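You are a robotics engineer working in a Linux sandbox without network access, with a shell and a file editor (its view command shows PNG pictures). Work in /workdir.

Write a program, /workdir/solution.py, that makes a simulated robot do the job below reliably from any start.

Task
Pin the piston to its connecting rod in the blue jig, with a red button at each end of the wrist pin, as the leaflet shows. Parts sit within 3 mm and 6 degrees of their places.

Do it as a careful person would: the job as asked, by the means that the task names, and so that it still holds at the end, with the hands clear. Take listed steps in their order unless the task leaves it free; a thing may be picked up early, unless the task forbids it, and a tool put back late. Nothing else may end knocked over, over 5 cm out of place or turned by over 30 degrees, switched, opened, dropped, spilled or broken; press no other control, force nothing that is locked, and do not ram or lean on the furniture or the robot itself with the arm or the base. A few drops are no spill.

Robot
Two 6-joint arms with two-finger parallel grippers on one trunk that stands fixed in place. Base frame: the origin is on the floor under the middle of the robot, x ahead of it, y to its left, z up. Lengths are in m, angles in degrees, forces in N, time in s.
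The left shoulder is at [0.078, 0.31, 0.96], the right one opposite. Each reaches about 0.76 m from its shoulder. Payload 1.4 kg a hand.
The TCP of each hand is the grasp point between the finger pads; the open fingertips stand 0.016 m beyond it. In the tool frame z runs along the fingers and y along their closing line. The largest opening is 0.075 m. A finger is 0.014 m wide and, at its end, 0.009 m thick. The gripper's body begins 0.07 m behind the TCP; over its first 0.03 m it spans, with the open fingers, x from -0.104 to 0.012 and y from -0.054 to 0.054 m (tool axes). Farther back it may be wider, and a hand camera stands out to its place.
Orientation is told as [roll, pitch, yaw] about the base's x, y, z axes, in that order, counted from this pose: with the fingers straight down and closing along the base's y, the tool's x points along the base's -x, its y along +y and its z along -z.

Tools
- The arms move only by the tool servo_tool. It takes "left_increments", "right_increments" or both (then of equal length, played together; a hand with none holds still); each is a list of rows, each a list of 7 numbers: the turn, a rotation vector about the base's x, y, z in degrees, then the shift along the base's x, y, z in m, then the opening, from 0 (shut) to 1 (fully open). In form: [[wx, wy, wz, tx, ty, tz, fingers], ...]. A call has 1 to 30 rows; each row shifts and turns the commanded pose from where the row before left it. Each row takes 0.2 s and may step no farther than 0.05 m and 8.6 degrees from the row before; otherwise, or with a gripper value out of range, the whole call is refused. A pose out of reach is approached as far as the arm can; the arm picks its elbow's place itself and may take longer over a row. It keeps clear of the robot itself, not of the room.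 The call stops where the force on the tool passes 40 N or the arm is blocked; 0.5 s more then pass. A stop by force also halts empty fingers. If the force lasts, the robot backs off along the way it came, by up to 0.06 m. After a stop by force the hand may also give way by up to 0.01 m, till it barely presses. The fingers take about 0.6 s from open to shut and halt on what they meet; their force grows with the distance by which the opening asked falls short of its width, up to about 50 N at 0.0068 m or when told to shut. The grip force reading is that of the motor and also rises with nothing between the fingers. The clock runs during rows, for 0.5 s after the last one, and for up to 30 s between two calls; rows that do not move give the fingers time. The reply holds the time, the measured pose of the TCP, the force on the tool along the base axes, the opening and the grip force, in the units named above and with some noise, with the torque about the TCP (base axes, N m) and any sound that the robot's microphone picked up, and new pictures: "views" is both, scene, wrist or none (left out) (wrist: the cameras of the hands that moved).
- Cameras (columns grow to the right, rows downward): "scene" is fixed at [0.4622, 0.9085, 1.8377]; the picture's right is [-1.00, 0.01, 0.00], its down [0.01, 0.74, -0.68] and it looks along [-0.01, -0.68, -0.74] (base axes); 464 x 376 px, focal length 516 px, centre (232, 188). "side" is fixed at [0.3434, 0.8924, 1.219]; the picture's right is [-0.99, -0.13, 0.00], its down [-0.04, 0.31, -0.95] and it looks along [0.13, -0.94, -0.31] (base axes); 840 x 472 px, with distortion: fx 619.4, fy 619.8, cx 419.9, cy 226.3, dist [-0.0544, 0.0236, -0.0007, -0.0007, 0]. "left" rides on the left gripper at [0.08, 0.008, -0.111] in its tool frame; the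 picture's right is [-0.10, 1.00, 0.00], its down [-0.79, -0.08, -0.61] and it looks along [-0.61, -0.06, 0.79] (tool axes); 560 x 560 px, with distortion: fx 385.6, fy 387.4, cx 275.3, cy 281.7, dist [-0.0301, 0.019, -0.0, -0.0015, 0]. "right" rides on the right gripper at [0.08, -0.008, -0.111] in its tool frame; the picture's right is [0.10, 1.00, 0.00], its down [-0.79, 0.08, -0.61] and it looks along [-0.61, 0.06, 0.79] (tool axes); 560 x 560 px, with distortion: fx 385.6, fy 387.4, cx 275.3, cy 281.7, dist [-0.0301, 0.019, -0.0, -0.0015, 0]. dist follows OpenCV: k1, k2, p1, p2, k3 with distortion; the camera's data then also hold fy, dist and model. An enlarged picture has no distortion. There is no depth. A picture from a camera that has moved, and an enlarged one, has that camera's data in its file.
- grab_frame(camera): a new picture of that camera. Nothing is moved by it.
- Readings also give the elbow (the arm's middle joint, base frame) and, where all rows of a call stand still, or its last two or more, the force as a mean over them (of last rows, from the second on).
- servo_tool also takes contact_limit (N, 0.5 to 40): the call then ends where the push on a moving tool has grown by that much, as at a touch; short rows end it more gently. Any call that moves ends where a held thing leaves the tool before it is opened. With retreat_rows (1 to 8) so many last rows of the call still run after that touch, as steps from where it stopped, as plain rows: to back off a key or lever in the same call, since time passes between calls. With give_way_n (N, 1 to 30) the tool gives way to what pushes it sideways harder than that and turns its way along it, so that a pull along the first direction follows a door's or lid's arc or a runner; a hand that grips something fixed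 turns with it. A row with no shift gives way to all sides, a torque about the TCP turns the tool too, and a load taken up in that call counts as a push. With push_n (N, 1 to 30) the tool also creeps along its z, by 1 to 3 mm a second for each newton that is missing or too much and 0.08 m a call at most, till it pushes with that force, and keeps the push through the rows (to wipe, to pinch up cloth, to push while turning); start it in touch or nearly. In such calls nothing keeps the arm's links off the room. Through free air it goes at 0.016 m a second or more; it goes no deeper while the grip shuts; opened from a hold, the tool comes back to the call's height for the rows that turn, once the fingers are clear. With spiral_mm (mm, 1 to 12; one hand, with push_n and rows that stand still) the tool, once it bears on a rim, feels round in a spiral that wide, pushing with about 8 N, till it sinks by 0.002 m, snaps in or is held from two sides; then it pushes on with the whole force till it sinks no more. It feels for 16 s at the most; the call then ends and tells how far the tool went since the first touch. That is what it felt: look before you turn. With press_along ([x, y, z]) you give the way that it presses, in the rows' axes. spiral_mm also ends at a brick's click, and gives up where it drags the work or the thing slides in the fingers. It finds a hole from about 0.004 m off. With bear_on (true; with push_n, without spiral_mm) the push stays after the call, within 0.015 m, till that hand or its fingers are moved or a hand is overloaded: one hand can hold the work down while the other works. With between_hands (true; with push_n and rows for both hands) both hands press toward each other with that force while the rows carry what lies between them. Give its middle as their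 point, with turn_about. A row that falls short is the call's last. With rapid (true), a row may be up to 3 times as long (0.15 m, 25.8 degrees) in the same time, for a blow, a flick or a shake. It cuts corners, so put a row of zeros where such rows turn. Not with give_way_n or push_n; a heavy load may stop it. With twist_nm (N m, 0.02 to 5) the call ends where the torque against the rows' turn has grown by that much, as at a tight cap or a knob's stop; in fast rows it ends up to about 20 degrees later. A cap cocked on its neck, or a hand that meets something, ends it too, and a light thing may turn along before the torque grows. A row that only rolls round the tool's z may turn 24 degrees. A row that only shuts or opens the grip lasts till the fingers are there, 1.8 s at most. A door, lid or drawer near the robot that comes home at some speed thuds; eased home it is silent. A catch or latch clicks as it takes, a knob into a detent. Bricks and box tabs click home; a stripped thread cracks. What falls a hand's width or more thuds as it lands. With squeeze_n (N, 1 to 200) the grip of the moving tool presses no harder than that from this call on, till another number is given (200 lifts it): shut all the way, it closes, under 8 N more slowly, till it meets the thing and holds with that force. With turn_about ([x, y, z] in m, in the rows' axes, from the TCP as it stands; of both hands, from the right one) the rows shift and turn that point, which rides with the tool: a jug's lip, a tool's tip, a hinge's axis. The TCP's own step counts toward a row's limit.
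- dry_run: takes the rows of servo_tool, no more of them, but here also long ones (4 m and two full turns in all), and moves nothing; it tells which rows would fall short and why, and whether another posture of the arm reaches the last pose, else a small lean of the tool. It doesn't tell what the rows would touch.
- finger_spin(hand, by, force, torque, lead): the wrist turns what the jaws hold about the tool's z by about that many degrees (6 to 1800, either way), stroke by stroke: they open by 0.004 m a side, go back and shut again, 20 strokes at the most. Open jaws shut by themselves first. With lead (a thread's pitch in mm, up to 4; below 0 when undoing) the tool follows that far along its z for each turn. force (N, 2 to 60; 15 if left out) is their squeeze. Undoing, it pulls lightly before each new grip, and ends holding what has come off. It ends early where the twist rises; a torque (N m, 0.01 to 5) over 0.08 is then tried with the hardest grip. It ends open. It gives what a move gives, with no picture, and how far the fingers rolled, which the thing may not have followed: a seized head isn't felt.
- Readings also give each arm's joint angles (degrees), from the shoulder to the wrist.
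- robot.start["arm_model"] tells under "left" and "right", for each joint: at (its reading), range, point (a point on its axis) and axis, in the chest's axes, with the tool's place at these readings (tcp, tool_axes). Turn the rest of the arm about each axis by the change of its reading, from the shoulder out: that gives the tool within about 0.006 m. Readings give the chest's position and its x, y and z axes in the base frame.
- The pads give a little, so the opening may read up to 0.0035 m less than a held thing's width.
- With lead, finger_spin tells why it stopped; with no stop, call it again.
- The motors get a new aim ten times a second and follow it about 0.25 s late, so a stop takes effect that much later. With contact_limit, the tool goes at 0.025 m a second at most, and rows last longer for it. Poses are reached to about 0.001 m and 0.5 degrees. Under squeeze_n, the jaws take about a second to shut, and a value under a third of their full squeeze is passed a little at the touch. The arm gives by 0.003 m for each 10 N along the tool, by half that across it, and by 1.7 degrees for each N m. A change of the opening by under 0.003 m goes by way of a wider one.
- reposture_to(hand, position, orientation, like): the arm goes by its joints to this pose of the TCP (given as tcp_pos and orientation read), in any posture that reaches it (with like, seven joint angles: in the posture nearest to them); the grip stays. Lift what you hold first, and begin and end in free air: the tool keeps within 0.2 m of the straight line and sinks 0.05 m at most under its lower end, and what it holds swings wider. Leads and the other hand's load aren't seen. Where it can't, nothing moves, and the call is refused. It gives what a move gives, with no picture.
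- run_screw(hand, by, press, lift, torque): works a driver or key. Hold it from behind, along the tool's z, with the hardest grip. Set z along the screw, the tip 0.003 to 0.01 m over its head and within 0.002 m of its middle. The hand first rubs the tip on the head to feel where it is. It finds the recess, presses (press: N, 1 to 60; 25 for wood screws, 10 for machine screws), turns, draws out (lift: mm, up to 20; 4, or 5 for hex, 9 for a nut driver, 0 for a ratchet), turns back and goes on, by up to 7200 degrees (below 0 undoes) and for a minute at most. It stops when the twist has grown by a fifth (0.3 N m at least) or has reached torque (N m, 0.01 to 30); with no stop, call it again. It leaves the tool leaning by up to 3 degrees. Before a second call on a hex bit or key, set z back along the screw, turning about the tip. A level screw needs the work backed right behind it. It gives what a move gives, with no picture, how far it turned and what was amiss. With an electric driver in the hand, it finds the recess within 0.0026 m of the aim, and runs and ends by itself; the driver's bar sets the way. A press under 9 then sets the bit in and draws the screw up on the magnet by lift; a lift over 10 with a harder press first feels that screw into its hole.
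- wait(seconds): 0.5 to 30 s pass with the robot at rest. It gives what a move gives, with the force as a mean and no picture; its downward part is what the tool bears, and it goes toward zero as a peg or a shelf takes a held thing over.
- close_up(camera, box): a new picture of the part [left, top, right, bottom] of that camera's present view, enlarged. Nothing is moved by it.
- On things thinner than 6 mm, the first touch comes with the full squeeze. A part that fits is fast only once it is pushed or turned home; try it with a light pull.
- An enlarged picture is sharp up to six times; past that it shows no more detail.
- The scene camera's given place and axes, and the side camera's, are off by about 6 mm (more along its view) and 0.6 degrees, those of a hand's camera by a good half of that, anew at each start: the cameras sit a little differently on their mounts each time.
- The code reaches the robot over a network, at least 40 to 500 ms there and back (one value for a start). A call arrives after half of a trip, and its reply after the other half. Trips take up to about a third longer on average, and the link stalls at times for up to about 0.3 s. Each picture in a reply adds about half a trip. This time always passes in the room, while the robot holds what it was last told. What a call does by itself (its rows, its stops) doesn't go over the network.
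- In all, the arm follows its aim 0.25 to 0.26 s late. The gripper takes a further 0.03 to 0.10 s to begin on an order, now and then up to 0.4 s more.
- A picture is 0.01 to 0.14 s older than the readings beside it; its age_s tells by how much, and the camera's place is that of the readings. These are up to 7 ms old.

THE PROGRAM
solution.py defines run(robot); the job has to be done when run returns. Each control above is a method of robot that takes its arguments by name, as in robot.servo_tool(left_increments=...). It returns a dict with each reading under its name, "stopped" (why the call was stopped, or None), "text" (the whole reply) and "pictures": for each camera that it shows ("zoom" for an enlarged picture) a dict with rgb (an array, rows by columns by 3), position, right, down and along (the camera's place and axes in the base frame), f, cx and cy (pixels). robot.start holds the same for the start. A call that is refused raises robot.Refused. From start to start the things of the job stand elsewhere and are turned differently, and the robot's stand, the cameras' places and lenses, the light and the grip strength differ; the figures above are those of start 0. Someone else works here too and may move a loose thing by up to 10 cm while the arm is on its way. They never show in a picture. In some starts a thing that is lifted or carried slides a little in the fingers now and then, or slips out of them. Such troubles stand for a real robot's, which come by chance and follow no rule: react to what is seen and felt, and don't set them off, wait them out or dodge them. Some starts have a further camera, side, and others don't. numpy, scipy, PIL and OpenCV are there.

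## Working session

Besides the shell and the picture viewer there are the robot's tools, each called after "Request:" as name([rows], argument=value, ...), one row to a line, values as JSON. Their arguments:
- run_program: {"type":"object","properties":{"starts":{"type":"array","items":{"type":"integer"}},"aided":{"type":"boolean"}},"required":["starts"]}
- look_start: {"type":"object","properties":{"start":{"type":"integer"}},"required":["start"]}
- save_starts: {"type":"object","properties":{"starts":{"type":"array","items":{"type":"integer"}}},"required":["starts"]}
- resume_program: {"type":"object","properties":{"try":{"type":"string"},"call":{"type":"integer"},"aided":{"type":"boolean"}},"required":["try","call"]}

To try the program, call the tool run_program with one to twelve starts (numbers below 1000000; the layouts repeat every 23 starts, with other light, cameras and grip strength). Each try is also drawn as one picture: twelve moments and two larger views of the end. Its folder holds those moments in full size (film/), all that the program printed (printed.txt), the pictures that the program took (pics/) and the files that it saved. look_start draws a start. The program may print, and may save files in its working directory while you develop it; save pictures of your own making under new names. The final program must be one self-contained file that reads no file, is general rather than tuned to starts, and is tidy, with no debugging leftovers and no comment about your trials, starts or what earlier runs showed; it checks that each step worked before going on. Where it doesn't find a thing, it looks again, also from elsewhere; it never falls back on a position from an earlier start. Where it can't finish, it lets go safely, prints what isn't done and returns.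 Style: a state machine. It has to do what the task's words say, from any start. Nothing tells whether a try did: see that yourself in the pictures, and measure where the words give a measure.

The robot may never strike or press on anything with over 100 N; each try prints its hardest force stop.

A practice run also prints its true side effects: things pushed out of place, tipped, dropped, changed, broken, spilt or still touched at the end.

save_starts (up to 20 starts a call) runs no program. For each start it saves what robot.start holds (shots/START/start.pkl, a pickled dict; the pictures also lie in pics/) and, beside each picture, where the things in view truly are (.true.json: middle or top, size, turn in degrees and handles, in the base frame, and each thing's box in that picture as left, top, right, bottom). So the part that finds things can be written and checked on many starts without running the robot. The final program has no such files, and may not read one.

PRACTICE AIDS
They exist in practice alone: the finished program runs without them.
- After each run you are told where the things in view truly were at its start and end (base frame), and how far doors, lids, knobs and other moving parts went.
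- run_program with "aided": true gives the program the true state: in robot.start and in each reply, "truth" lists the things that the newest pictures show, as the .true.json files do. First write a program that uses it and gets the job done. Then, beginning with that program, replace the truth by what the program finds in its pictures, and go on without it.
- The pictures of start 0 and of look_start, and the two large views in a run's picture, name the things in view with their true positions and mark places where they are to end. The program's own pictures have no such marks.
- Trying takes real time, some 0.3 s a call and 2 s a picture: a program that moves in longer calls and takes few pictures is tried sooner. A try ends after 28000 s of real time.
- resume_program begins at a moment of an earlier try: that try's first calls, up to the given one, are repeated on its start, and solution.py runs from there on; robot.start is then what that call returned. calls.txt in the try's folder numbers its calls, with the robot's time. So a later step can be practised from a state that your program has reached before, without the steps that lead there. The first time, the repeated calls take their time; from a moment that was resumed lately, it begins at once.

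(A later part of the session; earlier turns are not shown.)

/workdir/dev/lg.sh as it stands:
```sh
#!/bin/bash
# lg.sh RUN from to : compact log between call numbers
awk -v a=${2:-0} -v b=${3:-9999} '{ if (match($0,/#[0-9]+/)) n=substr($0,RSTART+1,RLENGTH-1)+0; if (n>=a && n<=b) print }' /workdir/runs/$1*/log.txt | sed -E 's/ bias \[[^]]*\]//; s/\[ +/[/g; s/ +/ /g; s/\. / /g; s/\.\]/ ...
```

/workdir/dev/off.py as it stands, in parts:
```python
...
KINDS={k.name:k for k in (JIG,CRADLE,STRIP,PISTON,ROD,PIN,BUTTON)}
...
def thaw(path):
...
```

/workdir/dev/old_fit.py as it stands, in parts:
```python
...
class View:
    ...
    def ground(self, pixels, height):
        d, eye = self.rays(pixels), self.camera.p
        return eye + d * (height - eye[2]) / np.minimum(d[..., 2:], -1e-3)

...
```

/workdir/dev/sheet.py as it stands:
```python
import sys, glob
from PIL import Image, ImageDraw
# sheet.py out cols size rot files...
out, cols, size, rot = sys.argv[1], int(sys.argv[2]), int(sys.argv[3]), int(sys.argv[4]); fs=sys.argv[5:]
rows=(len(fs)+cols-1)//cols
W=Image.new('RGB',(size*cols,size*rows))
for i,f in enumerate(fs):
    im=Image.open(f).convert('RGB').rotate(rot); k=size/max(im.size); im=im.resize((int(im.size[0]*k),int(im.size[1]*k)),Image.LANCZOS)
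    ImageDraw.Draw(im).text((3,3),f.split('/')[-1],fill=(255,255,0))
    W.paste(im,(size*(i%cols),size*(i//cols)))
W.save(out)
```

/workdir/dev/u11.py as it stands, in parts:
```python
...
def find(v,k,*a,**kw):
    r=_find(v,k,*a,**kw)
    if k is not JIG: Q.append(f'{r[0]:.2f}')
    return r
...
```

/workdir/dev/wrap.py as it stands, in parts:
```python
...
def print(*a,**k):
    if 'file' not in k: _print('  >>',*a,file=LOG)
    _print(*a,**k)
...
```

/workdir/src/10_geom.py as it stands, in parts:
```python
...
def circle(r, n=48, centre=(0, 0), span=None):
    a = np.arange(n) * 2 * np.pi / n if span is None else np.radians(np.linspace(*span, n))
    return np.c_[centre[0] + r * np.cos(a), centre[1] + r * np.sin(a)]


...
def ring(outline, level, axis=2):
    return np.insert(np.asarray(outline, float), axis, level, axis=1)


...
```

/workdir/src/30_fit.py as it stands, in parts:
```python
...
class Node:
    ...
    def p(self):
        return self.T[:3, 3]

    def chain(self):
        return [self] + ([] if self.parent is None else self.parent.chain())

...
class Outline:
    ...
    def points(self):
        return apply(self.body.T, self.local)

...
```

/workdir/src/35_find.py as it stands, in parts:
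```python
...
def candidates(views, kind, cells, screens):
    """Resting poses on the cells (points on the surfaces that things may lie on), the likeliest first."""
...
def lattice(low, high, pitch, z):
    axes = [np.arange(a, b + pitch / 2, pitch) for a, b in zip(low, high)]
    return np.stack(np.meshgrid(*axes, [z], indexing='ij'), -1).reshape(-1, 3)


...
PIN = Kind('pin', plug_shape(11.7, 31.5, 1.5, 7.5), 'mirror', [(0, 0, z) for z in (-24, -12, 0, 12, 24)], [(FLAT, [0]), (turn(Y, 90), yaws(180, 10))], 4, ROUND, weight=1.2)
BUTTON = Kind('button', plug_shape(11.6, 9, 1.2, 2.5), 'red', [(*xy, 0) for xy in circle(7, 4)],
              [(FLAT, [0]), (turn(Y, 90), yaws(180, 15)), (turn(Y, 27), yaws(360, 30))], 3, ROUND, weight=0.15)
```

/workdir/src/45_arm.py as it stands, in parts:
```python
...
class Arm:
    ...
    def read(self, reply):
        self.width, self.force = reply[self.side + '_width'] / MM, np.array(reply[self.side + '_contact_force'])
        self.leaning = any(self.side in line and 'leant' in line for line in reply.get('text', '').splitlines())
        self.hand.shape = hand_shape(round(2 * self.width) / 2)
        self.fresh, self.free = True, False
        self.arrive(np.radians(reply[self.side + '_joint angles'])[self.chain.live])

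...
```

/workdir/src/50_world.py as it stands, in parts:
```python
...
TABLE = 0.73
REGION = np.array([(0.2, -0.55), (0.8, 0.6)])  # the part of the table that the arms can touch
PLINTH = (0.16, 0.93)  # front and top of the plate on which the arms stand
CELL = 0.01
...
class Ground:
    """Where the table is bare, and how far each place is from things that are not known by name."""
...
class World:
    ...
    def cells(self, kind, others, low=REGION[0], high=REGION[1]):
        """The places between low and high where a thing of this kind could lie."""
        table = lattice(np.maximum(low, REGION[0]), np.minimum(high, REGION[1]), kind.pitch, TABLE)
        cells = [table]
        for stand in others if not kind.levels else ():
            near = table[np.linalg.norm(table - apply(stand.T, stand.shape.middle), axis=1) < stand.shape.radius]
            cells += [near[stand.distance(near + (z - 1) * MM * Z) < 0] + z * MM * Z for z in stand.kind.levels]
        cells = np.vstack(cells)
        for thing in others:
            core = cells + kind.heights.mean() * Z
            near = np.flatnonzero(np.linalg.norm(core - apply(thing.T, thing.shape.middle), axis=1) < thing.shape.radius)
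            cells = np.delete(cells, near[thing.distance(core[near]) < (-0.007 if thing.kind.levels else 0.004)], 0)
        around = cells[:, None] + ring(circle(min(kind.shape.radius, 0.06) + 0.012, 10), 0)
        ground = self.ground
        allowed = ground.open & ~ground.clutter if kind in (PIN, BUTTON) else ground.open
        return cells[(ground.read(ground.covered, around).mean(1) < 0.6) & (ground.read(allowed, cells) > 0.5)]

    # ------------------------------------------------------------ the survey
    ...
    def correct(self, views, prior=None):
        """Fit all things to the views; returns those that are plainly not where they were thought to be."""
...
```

```bash
cd /workdir && ls runs/036_start150/*s.jpg | head -30; python3 dev/sheet.py pics/a.png 5 380 0 runs/036_start150/v038_?s.jpg runs/036_start150/v072_?s.jpg; cat dev/off.py dev/u15.py
```

```text
runs/036_start150/v038_0s.jpg
runs/036_start150/v038_1s.jpg
runs/036_start150/v038_2s.jpg
runs/036_start150/v038_3s.jpg
runs/036_start150/v038_4s.jpg
runs/036_start150/v038_5s.jpg
runs/036_start150/v038_6s.jpg
runs/036_start150/v038_7s.jpg
runs/036_start150/v038_8s.jpg
runs/036_start150/v038_9s.jpg
runs/036_start150/v072_0s.jpg
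runs/036_start150/v072_1s.jpg
runs/036_start150/v072_2s.jpg
runs/036_start150/v072_3s.jpg
runs/036_start150/v072_4s.jpg
runs/036_start150/v072_5s.jpg
runs/036_start150/v072_6s.jpg
runs/036_start150/v072_7s.jpg
runs/036_start150/v072_8s.jpg
runs/036_start150/v072_9s.jpg
runs/036_start150/v148_0s.jpg
runs/036_start150/v148_1s.jpg
runs/036_start150/v148_2s.jpg
runs/036_start150/v148_3s.jpg
runs/036_start150/v148_4s.jpg
runs/036_start150/v148_5s.jpg
runs/036_start150/v148_6s.jpg
runs/036_start150/v148_7s.jpg
runs/036_start150/v148_8s.jpg
runs/036_start150/v148_9s.jpg
exec(open('/workdir/dev/v.py').read())
cv2.setNumThreads(1)
KINDS={k.name:k for k in (JIG,CRADLE,STRIP,PISTON,ROD,PIN,BUTTON)}
class Fake:
    n=0; truth=[]
    def __init__(s,st=None): s.start=st
    def grab_frame(s,camera): return s.rep
class Un(pickle.Unpickler):
    def persistent_load(s,p):
        return {'robot':lambda:s.robot,'kind':lambda n:KINDS[n],'shape':lambda n:KINDS[n].shape,'class':lambda n:globals()[n],'fwd':lambda:None,'step':lambda i:STEPS[i]}[p[0]](*p[1:])
def thaw(path):
    path=glob.glob(path)[0]
    u=Un(open(path,'rb')); u.robot=Fake(pickle.load(open(os.path.dirname(path)+'/start.pkl','rb'))); o,state,n=u.load()
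    job,views=o if isinstance(o,tuple) else (o,[])
    for a in job.world.arms:
        a.joints.forward=functools.lru_cache(maxsize=32)(a.chain.forward)
    for nd in job.world.belief.nodes+[x for v in views for x in [v.camera,*v.screens]]:
        for c in nd.chain():
            if isinstance(c,Joints): c.forward=c.owner.forward
    for v in views: v.rgb=cv2.imdecode(v.rgb,1); v.unexplained=np.ones(v.rgb.shape[:2],np.float32)
    fresh=Job(u.robot)
    for k,v in fresh.__dict__.items(): job.__dict__.setdefault(k,v)
    for k,v in fresh.world.__dict__.items(): job.world.__dict__.setdefault(k,v)
    return job,views
def survey_data(n,which=0):
    """world, views, truth for start n"""
    if n<104:
        st,shots,LL,RL=load(f'01[45]_start{n}'); R=Fake(st); W=World(R); views=[]
        for cam,qL,qR,rL,rR,rep in shots[-8:]:
            W.arms[0].read(rL); W.arms[1].read(rR); R.rep=rep; views.append(W.snapshot(W.arms[cam=='right']))
        tr=[t for s in shots for t in s[-1]['truth']]
    else:
        d=sorted(glob.glob(f'/workdir/runs/*_start{n}/sv_*.pkl'))[0].rsplit('/',1)[0]
        job,views=thaw(sorted(glob.glob(d+'/sv_*.pkl'))[which]); W=job.world
        tr=[t for _,ts in json.load(open(d+'/truth.json')) for t in ts]
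    return W,views,list({(t['name'],tuple(np.round(t['centre'],2))):t for t in tr}.values())
def terr(b,truth):
    c=apply(b.T,[{PISTON:-0.0085,ROD:0.0835}.get(b.kind,0),0,0]); ts=[np.array(x['centre']) for x in truth if x['name'].endswith(b.kind.name)]
    return min((c-x for x in ts),key=np.linalg.norm)*1e3 if ts else None
def save_stage(W,views,truth,name):
    pickle.dump(([(b.kind.name,b.T) for b in W.things],[(cv2.imencode('.png',v.rgb)[1],v.f,v.centre,v.tint,v.camera.T,[(s.T,s.shape.centres,s.shape.radii) if isinstance(s.shape,Balls) else (s.T,) for s in v.screens]) for v in views],truth),open(f'/workdir/dev/sv/{name}.pkl','wb'))
ST=None
def load_stage(name):
    global ST
    ST=ST or pickle.load(open('/workdir/runs/032_start104/start.pkl','rb'))
    th,vs,truth=pickle.load(open(f'/workdir/dev/sv/{name}.pkl','rb')); W=World(Fake(ST))
    for k,T in th: W.add(KINDS[k],T)
    views=[View({'rgb':cv2.imdecode(im,1),'f':f,'cx':c[0]+.5,'cy':c[1]+.5},Node(T),[Node(s[0],Balls(np.c_[s[1],s[2]]) if len(s)>1 else hand_shape(75.0)) for s in sc],tint) for im,f,c,tint,T,sc in vs]
    return W,views,truth
exec(open('/workdir/dev/off.py').read())
# replay looks: u15.py RUN N...
ims=[]
for n in sys.argv[2:]:
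    J,views=thaw(f'/workdir/runs/{sys.argv[1]}*/lk_{int(n):03d}.pkl'); W=J.world; t=time.time(); v0=J.part.value
    lost=W.look(*views)
    os_=[o for o in (Outline(v,J.part,W.things) for v in views) if len(o)>8]
    for o in os_: o.search(3*o.grain)
    print(n,f'{time.time()-t:.1f}s',[b.kind.name for b in lost],' '.join(f'{b.kind.name[:3]}{b.quality:.2f}/{b.shown:.1f}' for b in W.things if b.shown>0.05),f'part {agreement(os_):.2f}',gap(v0,J.part.value)*U6)
    ims+=[draw(v,W.things,W.things)[::-1,::-1] for v in views]
sheet(ims,3,size=520)
```

View /workdir/pics/a.png

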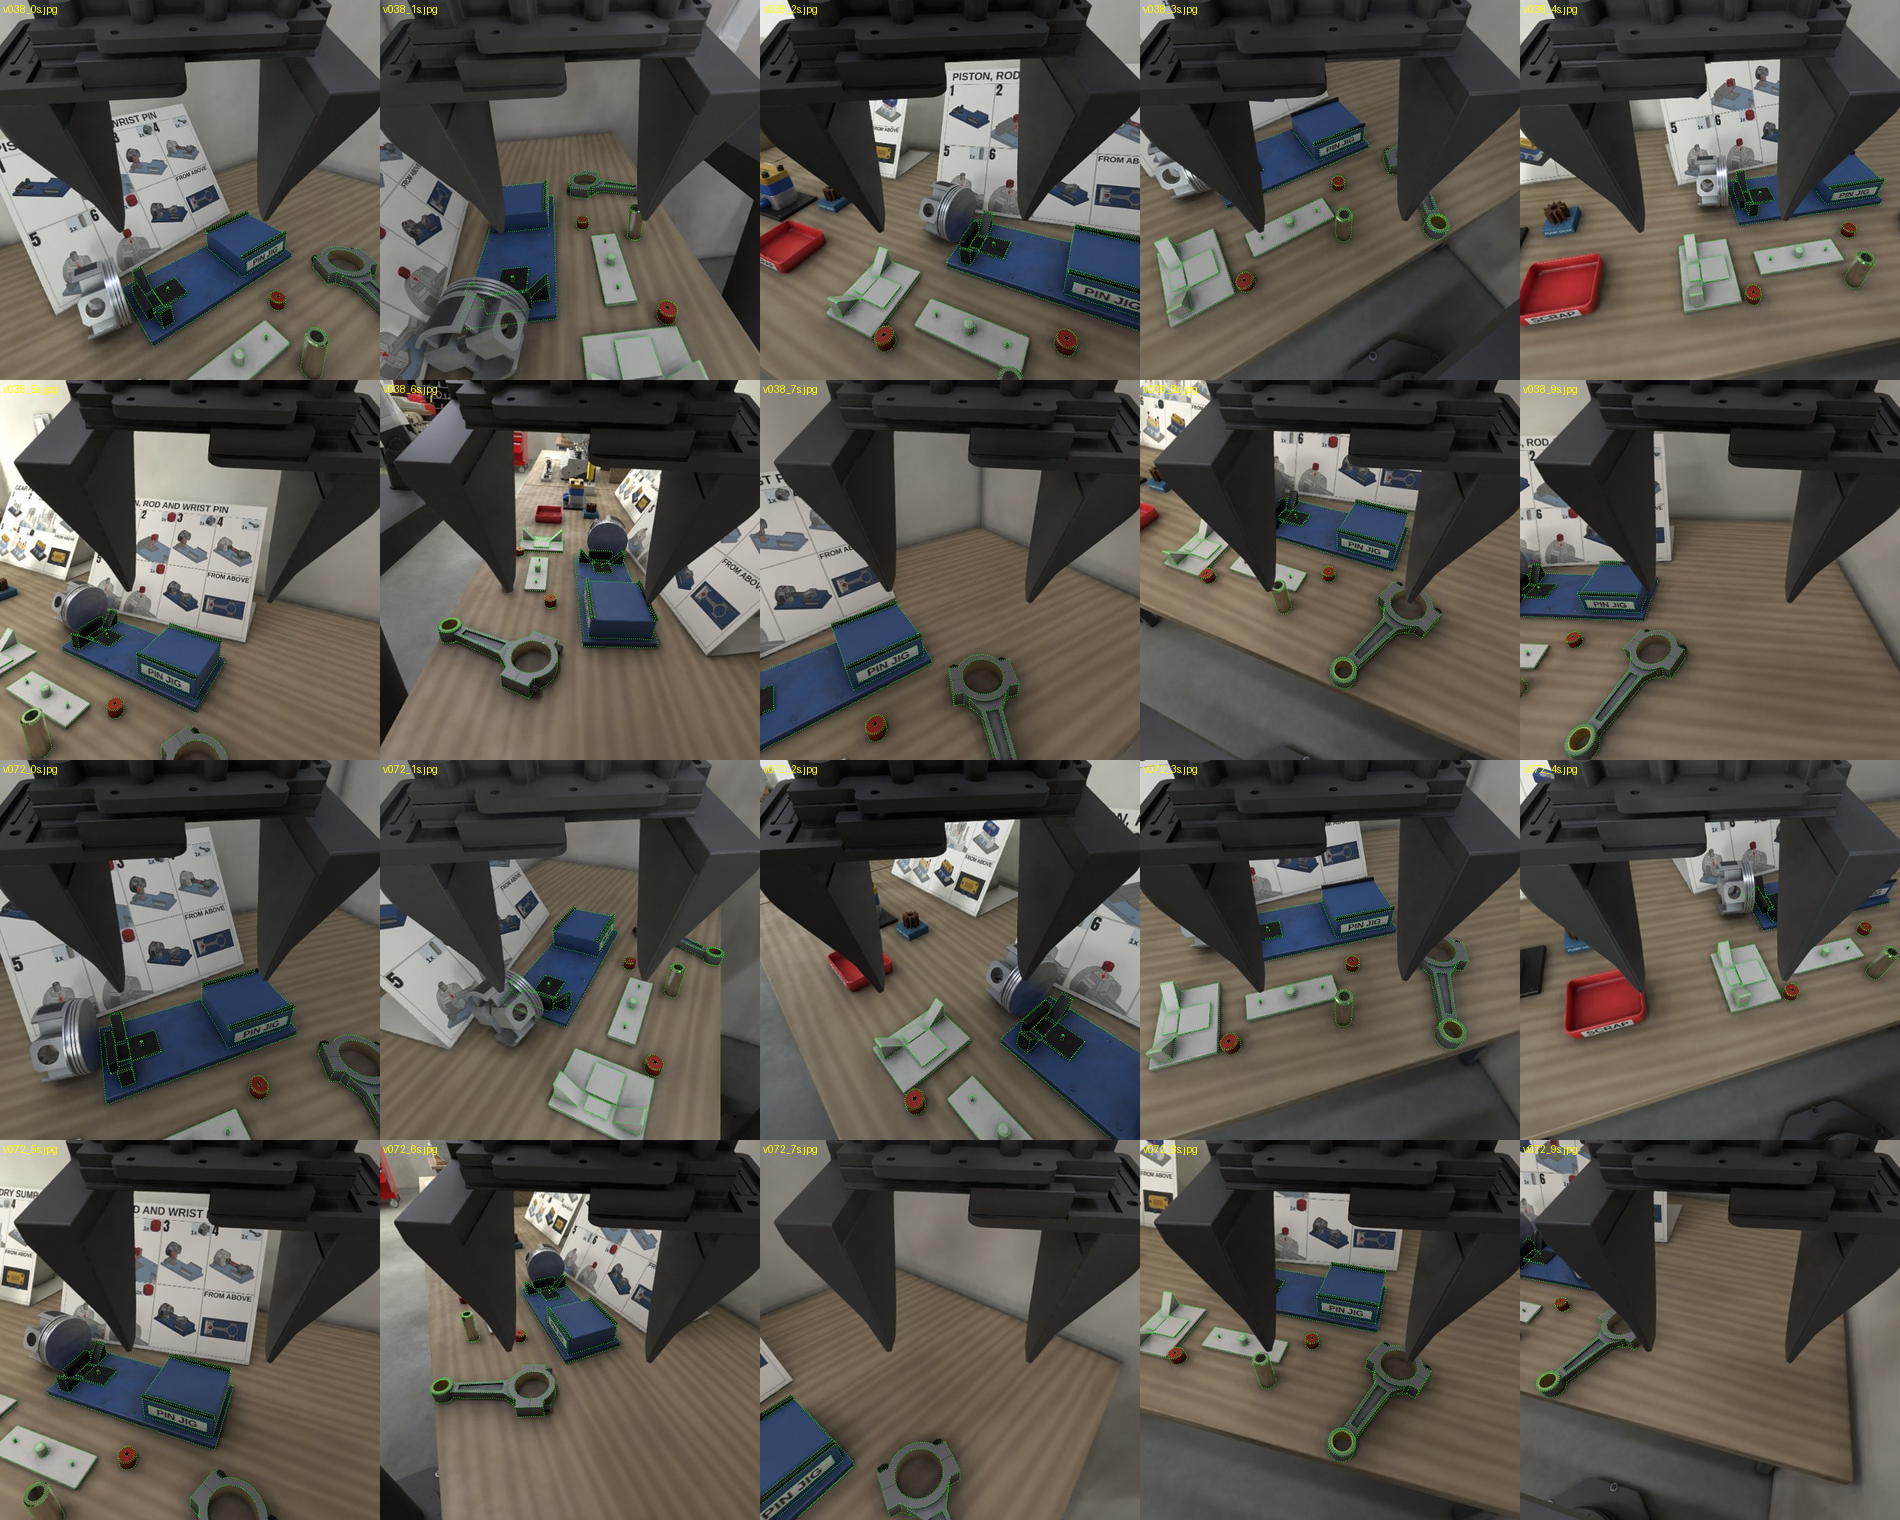

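```bash
cd /workdir && cat > dev/u18.py <<'EOF'
exec(open('/workdir/dev/off.py').read())
# u18.py RUN N kind x y : why is a thing not found
J,views=thaw(f'/workdir/runs/{sys.argv[1]}*/sv_{int(sys.argv[2]):03d}.pkl'); W=J.world
K=KINDS[sys.argv[3]]; p=np.array([float(sys.argv[4]),float(sys.argv[5]),TABLE])
for v in views: W.correct([v])
W.ground=g=Ground(views,W.things)
cells=W.cells(K,W.things); print('nearest cell',np.linalg.norm(cells-p,axis=1).min()*1e3,len(cells))
around=p+ring(circle(min(K.shape.radius,0.06)+0.012,10),0)
print('covered',g.read(g.covered,around).mean(),'open',g.read(g.open,p[None]),'clutter',g.read(g.clutter,p[None]))
for i,T in enumerate(itertools.islice(candidates(views,K,cells,W.things),16)): print(i,T[:3,3]*1e3)
near=lattice(p[:2]-0.03,p[:2]+0.03,K.pitch,TABLE)
q,T=find(views,K,near,W.things); print('forced',q,T[:3,3]*1e3)
im=np.dstack([g.bare,g.covered,g.clutter]).astype(np.uint8)*200; im[~g.open]//=3
cv2.imwrite('/workdir/pics/a.png',cv2.resize(im[::-1,::-1],None,fx=8,fy=8,interpolation=cv2.INTER_NEAREST))
EOF
export OMP_NUM_THREADS=1; timeout 500 python3 dev/u18.py 036_start150 72 piston 0.586 0.228
```

```text
nearest cell 22.090722034375148 8407
covered 0.2339357964874978 open [0.] clutter [1.]
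0 [792.    474.    780.992]
1 [736.    354.    780.972]
2 [720. 490. 781.]
3 [720.    530.    783.265]
4 [ 800.    -110.     783.265]
5 [744.    402.    780.972]
6 [760.    474.    783.265]
7 [744.    362.    783.265]
8 [720. 498. 781.]
9 [768.    418.    780.992]
10 [ 800.    -110.     780.992]
11 [736.    354.    781.516]
12 [760. 418. 781.]
13 [720.    514.    783.265]
14 [768.    474.    781.516]
15 [ 800.    -110.     783.265]
forced 0.7203313264739104 [585.363 237.687 779.749]
```

View /workdir/pics/a.png

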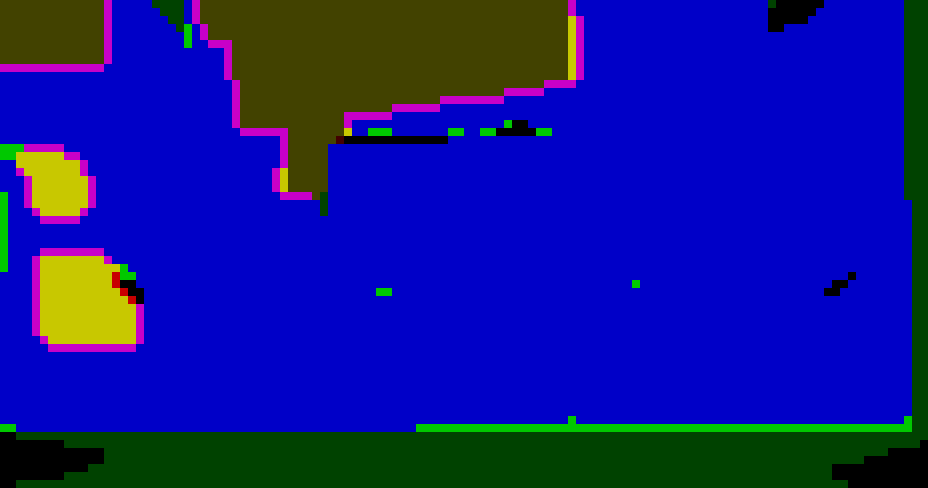

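```bash
cd /workdir && python3 - <<'EOF'
import sys; sys.path.insert(0,'dev'); from ed import sub
sub('src/50_world.py',
"""        allowed = ground.open & ~ground.clutter if kind in (PIN, BUTTON) else ground.open
        return cells[(ground.read(ground.covered, around).mean(1) < 0.6) & (ground.read(allowed, cells) > 0.5)]
""","""        allowed = ground.open & ~ground.clutter if kind in (PIN, BUTTON) else ndimage.binary_dilation(ground.open, np.ones((1, 11)))
        within_reach = cdist(cells[:, :2], [arm.chain.points[0, :2] for arm in self.arms]).min(1) < REACH
        return cells[within_reach & (ground.read(ground.covered, around).mean(1) < 0.6) & (ground.read(allowed, cells) > 0.5)]
""",
"""PLINTH =""","""REACH = 0.69
PLINTH =""")
EOF
W=200 dev/lg.sh 036_start144 121 236 | sed -E 's/ err \[.*//' | head -120
```

```text
 look #121 0.5s str0.73/0.6 pis0.82/1.0 cra0.77/0.4 pin0.62/1.0
 route 1.0s r w57 (0.33 -0.06 lean 50 to 92)->(0.56 0.03 lean 49 to -0)
== present #121 t=431 cpu=130 step 1
 way r 0.6s to (0.56 0.03 lean 49 to -0) n3 lack 1
 move #125 r want [234.3 90.4 25.4] left [-1 0.9 2.8] 0.7d F [-0.7 -1.5 -5.7] w57.0
 way l 0.3s to (0.49 0.29 lean 48 to -75) n1 lack 0
 move #127 l want [244.5 -38 -85.7] left [-0.2 -1.4 0.9] 0.3d F [-5.4 -3.2 -1.1] w74.7
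 look #129 0.9s jig0.78/0.8 str0.67/1.0 rod0.71/1.0 pis0.78/1.7 cra0.66/0.7 but0.77/0.7 but0.69/1.0 pin0.67/0.9
 look #131 0.8s jig0.80/0.6 pis0.81/0.9 but0.82/0.7
 offset depth 53.4 (mouth 18) aside [0.4 -1.4 0 ] tilt 1.8
 move #132 r want [0.9 0.5 -23.4] left [-0.9 0.4 -2.2] 0.6d F [-2.7 -3 -5.2] w57.0
 look #134 1.1s jig0.81/0.6 pis0.80/1.5 but0.78/0.6
 offset depth 31.2 (mouth 18) aside [-1.2 -0.1 0 ] tilt 0.4
== enter #134 t=477 cpu=134 step 1
 move #135 r want [-0.4 -1.4 -8.2] left [0.8 0.5 2.2] 0.5d F [-3.2 -3 -5.2] w57.0
 look #137 0.7s jig0.81/0.6 pis0.79/1.7 but0.81/0.1
 offset depth 21.2 (mouth 18) aside [0.5 -2.1 0 ] tilt 0.4
 move #138 r want [1.6 0.5 1.8] left [0.1 1.3 0.6] 0.3d F [-3.2 -3.4 -4.7] w57.0
 look #140 1.1s jig0.81/0.6 pis0.79/1.7 but0.79/0.1
 offset depth 22.9 (mouth 18) aside [0.4 -0.5 0 ] tilt 0.4
 move #141 r want [0.3 0 -5.9] left [-1.6 -1.3 -2.3] 0.5d F [-4.4 -3 -3.5] push [0 0 -1.5] w57.0
 look #143 0.8s jig0.81/0.6 pis0.78/1.7 but0.82/0.1
 offset depth 21.0 (mouth 18) aside [-1.8 1.2 0 ] tilt 0.5
 move #144 r want [-1 -1.2 -4.1] left [-2.9 -1.6 -3.3] 0.9d F [-4.5 -3.9 -3.5] push [0 0 -1.5] w57.0
 look #146 0.7s jig0.82/0.6 pis0.79/1.7 but0.85/0.1
 offset depth 21.1 (mouth 18) aside [-2.9 3.6 0 ] tilt 0.9
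 move #147 r want [-2.6 -2.3 1.9] left [-1.5 -0.1 0.5] 0.3d F [1.5 1.7 -4.8] w57.0
 look #149 0.9s jig0.81/0.6 pis0.78/1.7 but0.81/0.1
 offset depth 21.6 (mouth 18) aside [-0.9 2.4 0 ] tilt 0.2
 move #150 r want [-2.1 -1 1.5] left [0.6 -0.9 0.5] 0.1d F [2.2 1.6 -3.7] w57.0
 look #152 1.1s jig0.81/0.6 pis0.78/1.7 but0.82/0.1
 offset depth 21.8 (mouth 18) aside [0.5 -0.1 0 ] tilt 0.2
 move #153 r want [-0.2 0.6 1.2] left [0.5 -0.2 -0.3] 0.1d F [0.4 -0.6 -4.8] w57.0
 look #155 0.8s jig0.81/0.6 pis0.78/1.7 but0.77/0.1
 offset depth 23.2 (mouth 18) aside [-0.5 0.3 0 ] tilt 0.2
 move #156 r want [-0.1 -0.7 -6.1] left [-2.8 0.2 -2.2] 0.7d F [-4.7 -2.6 -3.3] push [0 0 -2] w57.0
 look #158 0.8s jig0.81/0.6 pis0.76/1.7 but0.80/0.1
 offset depth 20.9 (mouth 18) aside [-2.1 1.9 0 ] tilt 0.7
 move #159 r want [-1.3 -1.4 -4 ] left [-2.3 -1.8 -3.8] 0.9d F [0.2 0.6 -3 ] push [0 0 -2] w57.0
 look #161 0.7s jig0.81/0.6 pis0.76/1.7 but0.85/0.1
 offset depth 20.8 (mouth 18) aside [-2.5 3.1 0 ] tilt 1.0
 move #162 r want [-2.4 -1.5 2.1] left [-0.1 -0.1 -0.8] 0.1d F [-6.7 -7 -4.3] w57.0
 look #164 0.9s jig0.81/0.6 pis0.78/1.7 but0.75/0.2
 offset depth 22.9 (mouth 18) aside [1.7 0.6 0 ] tilt 0.2
 move #165 r want [-0.7 1.5 0.1] left [-0.6 0.2 0.7] 0.2d F [-3.5 -3.2 -4 ] w57.0
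 look #167 0.8s jig0.81/0.6 pis0.78/1.7 but0.82/0.2
 offset depth 22.8 (mouth 18) aside [-0.8 1.5 0 ] tilt 0.3
 move #168 r want [-1.1 -0.8 0.2] left [0.7 0.9 1.1] 0.2d F [1.1 1.5 -4.4] w57.0
 look #170 0.8s jig0.82/0.6 pis0.79/1.7 but0.81/0.1
 offset depth 21.7 (mouth 18) aside [1 -1 0] tilt 0.3
 move #171 r want [0.6 0.9 1.3] left [0.1 1.1 1.5] 0.4d F [0 -0.5 -5.9] w57.0
 look #173 0.9s jig0.82/0.6 pis0.79/1.7 but0.83/0.1
 offset depth 22.2 (mouth 18) aside [0 0 0] tilt 0.4
 move #174 r want [0.1 0.3 -5.2] left [-0.8 -1.3 -2.6] 0.6d F [-0.7 0.7 -2.4] push [0 0 -3] w57.0
 look #176 1.0s jig0.82/0.6 pis0.78/1.7 but0.82/0.1
 offset depth 20.9 (mouth 18) aside [-2.4 1.6 0 ] tilt 0.6
 move #177 r want [-1.4 -1.7 -4 ] left [-1.8 -1 -3.1] 0.8d F [-1 -0.8 -1.5] push [0 0 -3] w57.0
 look #179 1.0s jig0.81/0.6 pis0.80/1.7 but0.85/0.1
 offset depth 20.8 (mouth 18) aside [-2.7 1.9 0 ] tilt 0.9
 move #180 r want [-1.6 -1.6 2.1] left [0.3 0.4 -0.5] 0.2d F [-0.2 -0.6 -4.7] w57.0
 look #182 1.3s jig0.81/0.6 pis0.80/1.7 but0.76/0.1
 offset depth 22.9 (mouth 18) aside [0.3 0 0 ] tilt 0.4
 move #183 r want [-0.1 0.1 -5.9] left [0.1 -1 -2.7] 0.6d F [-1.3 -1.9 -0.2] push [0 0 -5] w57.0
 look #185 0.8s jig0.81/0.6 pis0.79/1.7 but0.83/0.1
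 offset depth 21.0 (mouth 18) aside [-1.6 0.5 0 ] tilt 0.6
 move #186 r want [-0.7 -0.9 -4.1] left [-1.8 -1.8 -3.2] 1.0d F [1.1 0.5 -0.2] push [0 0 -5] w57.0
 look #188 0.8s jig0.81/0.6 pis0.79/1.7 but0.81/0.1
 offset depth 20.7 (mouth 18) aside [-2.6 2 0 ] tilt 0.9
 >> Setback: the piston did not find its way in.
== recover #188 t=570 cpu=152 step 1
 offset depth 23.2 (mouth 18) aside [-2.3 3.9 0 ] tilt 1.2
 move #190 r want [-8.5 0 18.1] left [-0.2 -0.1 0.9] 0.1d F [2.8 4 -4.5] w57.0
== carry #190 t=578 cpu=152 step 1
 look #191 0.3s jig0.78/0.1 pis0.82/1.0 but0.67/0.2
 route 1.0s r w57 (0.56 0.03 lean 50 to 0)->(0.56 0.03 lean 50 to -0)
== present #191 t=578 cpu=153 step 1
 way r 0.0s to (0.56 0.03 lean 50 to -0) n1 lack 0
 move #192 r want [5.6 -0.3 20 ] left [0.2 -0.6 0.3] 0.5d F [-0.8 0.7 -6.3] w57.0
 way l 0.0s to (0.49 0.29 lean 48 to -75) n1 lack 0
 move #193 l want [-2.9 -2.3 0.4] left [0.8 0.5 0.3] 0.3d F [-4.3 -2.1 -1.5] w74.7
 look #195 1.0s jig0.77/0.9 str0.69/1.0 rod0.73/1.0 pis0.78/1.8 cra0.66/0.7 but0.76/0.7 but0.69/1.0 pin0.65/0.9
 look #197 0.7s jig0.81/0.6 pis0.82/0.9 but0.82/0.7
 offset depth 58.4 (mouth 18) aside [-0.7 -0.2 0 ] tilt 0.9
 move #198 r want [1.4 -0.7 -28.4] left [0.2 -0.3 -0.2] 0.1d F [-1.4 -1.6 -5.7] w57.0
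 look #200 1.2s jig0.81/0.6 pis0.80/1.5 but0.76/0.6
 offset depth 30.4 (mouth 18) aside [0.3 0 0 ] tilt 0.5
== enter #200 t=596 cpu=157 step 1
 move #201 r want [-0.7 0.1 -7.4] left [0.4 0.2 0.2] 0.2d F [-1.1 -1 -5.6] w57.0
 look #203 0.8s jig0.81/0.6 pis0.77/1.7 but0.77/0.2
 offset depth 23.7 (mouth 18) aside [0 -0.2 0 ] tilt 0.2
 move #204 r want [0.1 -0.3 -6.7] left [-2.3 1.5 -2.8] 0.8d F [0.2 -0.3 -2.4] push [0 0 -1.5] w57.0
 look #206 0.8s jig0.81/0.6 pis0.77/1.7 but0.80/0.1
 offset depth 20.9 (mouth 18) aside [-2.3 2.5 0 ] tilt 0.6
 move #207 r want [-2.3 -1.7 -3.9] left [-1.4 -0.8 -4.8] 1.1d F [-3.4 -2.9 -2.3] push [0 0 -1.5] w57.0
 look #209 0.8s jig0.81/0.6 pis0.77/1.7 but0.83/0.1
 offset depth 20.7 (mouth 18) aside [-2.3 2.9 0 ] tilt 1.3
 move #210 r want [-1.7 -1 2.2] left [0.5 1.3 0.1] 0.2d F [0.3 0.3 -4.8] w57.0
 look #212 0.7s jig0.81/0.6 pis0.77/1.7 but0.78/0.2
 offset depth 23.2 (mouth 18) aside [1.8 0.3 0 ] tilt 0.3
 move #213 r want [-0.2 1.5 -0.2] left [-0.2 0.7 -0.1] 0.1d F [3.2 2.2 -5.3] w57.0
 look #215 0.9s jig0.81/0.6 pis0.79/1.7 but0.79/0.1
 offset depth 22.9 (mouth 18) aside [-0.2 0.6 0 ] tilt 0.3
 move #216 r want [-0.8 0.1 -5.9] left [-1.7 -0.5 -3.2] 0.7d F [0.1 -0.8 -3 ] push [0 0 -2] w57.0
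 look #218 0.8s jig0.82/0.6 pis0.78/1.7 but0.83/0.1
 offset depth 20.9 (mouth 18) aside [-1.9 2.6 0 ] tilt 0.7
 move #219 r want [-2.1 -1.2 -4 ] left [-0.6 -1.2 -3.5] 0.6d F [-2.2 -2.9 -2.5] push [0 0 -2] w57.0
 look #221 0.7s jig0.82/0.6 pis0.77/1.7 but0.85/0.1
 offset depth 21.0 (mouth 18) aside [-2.4 2.3 0 ] tilt 0.5
 move #222 r want [-1.8 -1.9 2 ] left [0.3 0.7 -0.6] 0.1d F [0.6 -0.3 -5.7] w57.0
 look #224 0.7s jig0.81/0.6 pis0.79/1.7 but0.78/0.1
 offset depth 22.0 (mouth 18) aside [1.5 -1.5 0 ] tilt 0.2
 move #225 r want [1.5 1.5 1 ] left [0.1 1.5 0.7] 0.1d F [0.7 1.3 -4.8] w57.0
 look #227 0.6s jig0.81/0.6 pis0.78/1.7 but0.76/0.1
 offset depth 22.5 (mouth 18) aside [0.6 0.1 0 ] tilt 0.2
 move #228 r want [0 0.6 -5.5] left [1.5 0.6 9.9] 0.9d F [-1.9 -2.1 -5.3] push [0 0 -3] w57.0
 look #230 0.6s jig0.82/0.6 pis0.75/1.6
 offset depth 7.6 (mouth 18) aside [0.2 -0.9 0 ] tilt 0.9
== lower #230 t=648 cpu=166 step 1
 offset depth 7.6 (mouth 18) aside [0.2 -0.9 0 ] tilt 0.9
 move #231 r want [-0.1 0.8 -7.7] left [0.3 0.4 -0.8] 0.3d F [-1.3 -1.7 -4.2] push [0 0 -1] w57.0
```

```bash
cd /workdir && W=200 dev/lg.sh 036_start140 176 198 | sed -E 's/ err \[.*//' | head -60; echo; W=200 dev/lg.sh 036_start144 262 358 | sed -E 's/ err \[.*//' | grep -v "^ way" | head -130
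```

```text
 look #176 0.8s jig0.81/0.4 pis0.82/1.7 but0.81/0.1
 offset depth 21.0 (mouth 18) aside [-1.1 0.8 0 ] tilt 0.2
 move #177 r want [-0.5 -1 2 ] left [0.3 -0.7 1.6] 0.2d F [1.5 1 -5.5] w56.9
 look #179 0.9s jig0.81/0.5 pis0.82/1.7 but0.81/0.1
 offset depth 21.7 (mouth 18) aside [-1.1 -1.7 0 ] tilt 0.3
 move #180 r want [1.4 -1.2 1.3] left [-0.4 -0.4 0.5] 0.2d F [-3.3 -2.3 -5.7] w56.9
 look #182 1.1s jig0.80/0.5 pis0.82/1.7 but0.81/0.1
 offset depth 22.1 (mouth 18) aside [-0.2 -1.1 0 ] tilt 0.3
 move #183 r want [0.9 -0.3 0.9] left [0.5 1 -0.4] 0.2d F [-3.3 -3.3 -6 ] w56.9
 look #185 0.9s jig0.80/0.5 pis0.81/1.7 but0.70/0.2
 offset depth 24.0 (mouth 18) aside [0.9 0 0 ] tilt 0.2
 move #186 r want [0 0.8 -7 ] left [0.3 2.3 12.1] 1.1d F [2.6 1.5 -4.7] push [0 0 -5] w56.9
 look #188 1.1s jig0.81/0.4 pis0.82/1.6
 offset depth 4.6 (mouth 18) aside [1 -0.7 0 ] tilt 1.5
== lower #188 t=591 cpu=157 step 1
 offset depth 4.6 (mouth 18) aside [1 -0.7 0 ] tilt 1.5
 move #189 r want [-0.9 2.4 -4.8] left [-1.2 1.3 -0.4] 0.1d F [-0.2 -1 -5.1] push [0 0 -1] w56.9
 look #191 0.7s jig0.81/0.4 pis0.82/1.5
 offset depth -0.1 (mouth 18) aside [1.1 -0.2 0 ] tilt 0.2
 move #194 r want [-25.2 -0.5 43.2] left [-1 -0.8 -2.9] 0.3d F [-2.9 -3 -0.3] w68.7
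== check #194 t=608 cpu=158 step 1
 look #196 0.9s jig0.82/0.4 pis0.82/1.6
 offset depth -0.8 (mouth 18) aside [2.9 0.4 0 ] tilt 0.2
 >> Setback: the piston does not sit right.
== recover #196 t=608 cpu=159 step 1
 move #197 r want [-17.7 -0.3 30.2] left [-0.8 -1.3 -2.8] 0.4d F [0 0 -0.2] w68.7
== choose #197 t=615 cpu=159 step 1
== fetch #197 t=615 cpu=159 step 1
 route 1.1s l w57 (0.61 0.04 lean 50 to 1)->(0.61 0.04 lean 50 to 1)
 way l 1.1s to (0.59 0.04 lean 50 to 1) n5 lack 51
 way r 0.1s to (0.24 -0.33 lean 12 to -0) n1 lack 0

 look #263 0.7s jig0.80/0.5 rod0.74/1.5 pis0.73/1.1
 offset depth 48.7 (mouth 36) aside [0 2 1.7] tilt 0.8
 move #264 r want [-1.7 0.3 -1.8] left [0.8 -0.4 0.8] 0.6d F [0.7 0.3 -5.4] w25.1
 look #266 0.8s jig0.80/0.5 rod0.74/1.5 pis0.73/1.1
 offset depth 47.3 (mouth 36) aside [0 1.5 0.8] tilt 0.7
== slide #266 t=762 cpu=175 step 2
 move #267 r want [-1.4 5.9 -0.6] left [0.3 0.6 0.8] 0.2d F [3.9 -0.2 -5.6] w25.1
 look #269 1.2s jig0.80/0.5 rod0.74/1.5 pis0.72/1.1
 offset depth 42.3 (mouth 36) aside [0 1.6 -0.1] tilt 0.4
 move #270 r want [-1.4 0.8 -0.1] left [0.2 0.5 -1.1] 0.5d F [0 1 -4.9] w25.1
 look #272 0.8s jig0.80/0.5 rod0.74/1.5 pis0.73/1.1
 offset depth 41.7 (mouth 36) aside [0 0.8 0.9] tilt 0.4
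 move #273 r want [-0.8 0.3 -1.1] left [0.2 1.7 0.7] 0.3d F [-0.8 -0.4 -5.8] w25.1
 look #275 0.9s jig0.80/0.5 rod0.75/1.5 pis0.73/1.1
 offset depth 40.8 (mouth 36) aside [0 1.6 -0.9] tilt 0.4
 move #276 r want [-1.3 -0.7 0.7] left [1.2 -0.4 -1.2] 0.3d F [2.1 0.4 -5.5] w25.1
 look #278 1.1s jig0.80/0.5 rod0.75/1.5 pis0.73/1.1
 offset depth 40.6 (mouth 36) aside [0 0.6 1.1] tilt 0.3
 move #279 r want [-0.4 14.6 -1.1] left [0.9 0.3 -0.8] 0.2d F [6.5 0.2 -4.3] w25.1
 look #281 1.0s jig0.80/0.5 rod0.75/1.5 pis0.75/1.1
 offset depth 27.8 (mouth 36) aside [0 0.8 0.8] tilt 0.4
 move #282 r want [-0.5 1.8 -0.3] left [1.6 0.8 1.1] 0.2d F [-7.4 -0.9 -4.9] w25.1
 look #284 0.7s jig0.80/0.5 rod0.74/1.5 pis0.75/1.0
 offset depth 26.3 (mouth 36) aside [0 0.3 0.8] tilt 0.3
 move #285 r want [0.1 14.3 -0.8] left [0 0.4 -1.2] 0.3d F [1.4 0.1 -5.5] w25.1
 look #287 0.7s jig0.80/0.5 rod0.74/1.2 pis0.76/1.0
 offset depth 12.6 (mouth 36) aside [0 0.4 0.9] tilt 0.8
== centre #287 t=798 cpu=182 step 2
 move #288 r want [-0.5 12.7 0.2] left [2.1 0 -1.7] 0.3d F [3.9 -0.4 -5.4] w25.1
 look #290 0.8s jig0.79/0.5 rod0.73/1.4 pis0.76/1.1
 offset depth -0.7 (mouth 36) aside [0 1 0.8] tilt 0.4
 look #293 0.7s jig0.79/0.5 rod0.74/1.2 pis0.76/1.1 pin0.63/0.1
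 offset depth 1.3 (mouth 36) aside [0 1.5 -0.4] tilt 0.6
 move #294 r want [-1.1 1.3 1.1] left [0.8 1.1 -2.1] 0.3d F [6.1 0 -5.2] w25.1
 look #296 0.7s jig0.79/0.5 rod0.75/1.4 pis0.76/1.1 pin0.66/0.1
 offset depth 0.0 (mouth 36) aside [0 0.1 0.4] tilt 0.4
 look #299 1.2s jig0.79/0.5 rod0.75/1.2 pis0.76/1.1 pin0.76/0.1
 offset depth 1.0 (mouth 36) aside [0 0.5 -0.5] tilt 0.6
 move #302 r want [-0.9 -20 45.8] left [10.7 1.1 4 ] 2.3d F [1.6 0.2 0.2] w37.0
== check #302 t=827 cpu=185 step 2
 look #304 0.8s jig0.77/0.5 str0.59/0.3 rod0.71/1.4 pis0.77/1.5 pin0.81/0.1
 offset depth 2.7 (mouth 36) aside [0 -3.4 -0.6] tilt 1.0
 >> Setback: the rod does not sit right.
== recover #304 t=827 cpu=186 step 2
 move #305 r want [0.1 -13.8 32.2] left [2.4 -0.7 0.8] 0.3d F [7 0.9 1 ] w37.0
== choose #305 t=834 cpu=186 step 2
== fetch #305 t=834 cpu=186 step 2
 route 0.4s r w25 (0.56 -0.08 lean 50 to 91)->(0.57 -0.07 lean 50 to 90)
 move #306 r want [16.1 6 -27.5] left [1.7 1.2 1.1] 0.7d F [3.2 0.6 -0.2] w40.7
 look #307 0.5s str0.74/0.5 rod0.74/0.8 pis0.72/0.5 cra0.74/0.7 but0.70/0.8 pin0.72/0.7
 move #308 r want [0.4 13.1 -27.1] left [1.7 0 1.4] 0.1d F [1.6 -1.1 0.1] w40.7
 look #309 0.4s jig0.49/0.1 rod0.68/1.0 pis0.70/0.3 cra0.72/0.1 but0.71/0.4 pin0.70/0.2
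 move #310 r want [-0.2 9.7 -14.8] left [0.7 1.3 -1.1] 0.2d F [-1.6 0.6 0.2] w40.7
 look #311 0.4s rod0.73/0.9 pis0.67/0.3
 move #312 r want [-0.2 -0.8 -1.7] left [1.4 -0.8 0.6] 0.3d F [-0.3 1.6 1.2] w40.7
 look #313 0.3s rod0.72/0.9 pis0.69/0.3
 offset depth 3.2 (mouth 36) aside [0 -6.2 -0.4] tilt 2.0
 move #315 l want [-0.2 1.2 -1.4] left [1.1 1.9 0.8] 0.2d F [1 -1 -1.7] w74.7
 look #317 0.8s jig0.80/0.7 rod0.68/1.4 pis0.73/1.1 pin0.67/0.7
== centre #317 t=862 cpu=189 step 2
 move #318 r want [2.4 3 0.2] left [-0.6 0.4 -1.8] 0.5d F [3.1 0.7 -5.1] w25.0
 look #320 0.9s jig0.75/0.5 rod0.75/1.2 pis0.75/1.1
 offset depth 3.2 (mouth 36) aside [0 5.2 -1.8] tilt 0.4
 move #321 r want [-5.6 3.2 2 ] left [0.8 1.3 -0.5] 0.6d F [-1.6 0.3 -6.8] w25.0
 look #323 1.1s jig0.78/0.5 rod0.73/1.4 pis0.76/1.1
 offset depth 1.4 (mouth 36) aside [0 1.2 -0.5] tilt 0.5
 move #324 r want [-1.3 1.4 0.4] left [-0.5 1.2 -1 ] 0.3d F [-0.2 0.3 -6.6] w25.0
 look #326 1.1s jig0.77/0.5 rod0.74/1.4 pis0.76/1.1
 offset depth 0.5 (mouth 36) aside [0 0.4 0.7] tilt 0.1
 move #327 r want [-0.3 0.5 -0.8] left [-0.2 0.3 -1.8] 0.5d F [3.3 -0.3 -6.1] w25.0
 look #329 0.7s jig0.79/0.5 rod0.74/1.2 pis0.75/1.1
 offset depth -0.6 (mouth 36) aside [0 -0.3 0 ] tilt 0.6
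 move #330 r want [-0.1 -0.6 0.3] left [0.4 1.2 0.2] 0.2d F [-9 -0.4 -6.2] w25.0
 look #332 0.7s jig0.80/0.5 rod0.74/1.4 pis0.75/1.1
 offset depth -0.2 (mouth 36) aside [0 -0.4 0.2] tilt 0.1
 look #335 0.7s jig0.79/0.5 rod0.75/1.2 pis0.75/1.1
 offset depth 1.7 (mouth 36) aside [0 0.4 -0.6] tilt 0.5
 move #336 r want [-0.4 1.7 1.2] left [1.4 -0.2 -0.5] 0.3d F [3.4 -0.5 -6.7] w25.0
 look #338 0.7s jig0.79/0.5 rod0.75/1.2 pis0.75/1.1
 offset depth 1.1 (mouth 36) aside [0 -0.2 -0.1] tilt 0.5
 move #339 r want [-0.2 1.1 0.8] left [0.3 0.8 1 ] 0.1d F [2.4 1.2 -6.9] w25.0
 look #341 0.8s jig0.79/0.5 rod0.75/1.2 pis0.75/1.1
 offset depth 0.2 (mouth 36) aside [0 0.6 0 ] tilt 0.3
 look #344 0.8s jig0.79/0.5 rod0.75/1.2 pis0.74/1.1
 offset depth 1.2 (mouth 36) aside [0 1.3 -0.4] tilt 0.6
 move #345 r want [-0.6 1.3 1 ] left [1.9 0.8 -1.4] 0.6d F [4.1 -0.4 -5.6] w25.0
 look #347 1.1s jig0.79/0.5 rod0.75/1.2 pis0.74/1.1
 offset depth 0.9 (mouth 36) aside [0 -0.3 0 ] tilt 0.7
 move #348 r want [0.1 0.9 0.3] left [1.3 0.6 -0.5] 0.2d F [3 1.2 -4.8] w25.0
 look #350 1.2s jig0.78/0.5 rod0.75/1.2 pis0.75/1.1 pin0.72/0.1
 offset depth -0.2 (mouth 36) aside [0 1 -0.3] tilt 0.5
 look #353 1.2s jig0.79/0.5 rod0.74/1.2 pis0.75/1.1 pin0.68/0.1
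 offset depth 0.1 (mouth 36) aside [0 0.8 -0.5] tilt 0.5
 move #356 r want [-0.6 -20.5 45.6] left [6.5 1.2 1.8] 1.3d F [0.3 1 0.4] w37.0
== check #356 t=932 cpu=201 step 2
 look #358 1.2s jig0.77/0.5 str0.80/0.2 rod0.73/1.4 pis0.78/1.4 pin0.78/0.1
 offset depth 1.3 (mouth 36) aside [0 -0.5 -0.8] tilt 0.5
== choose #358 t=932 cpu=202 step 3
== fetch #358 t=932 cpu=202 step 3
 route 1.2s l w23 (0.48 0.10 lean 35 to -113)->(0.56 0.02 lean 35 to -30)
```

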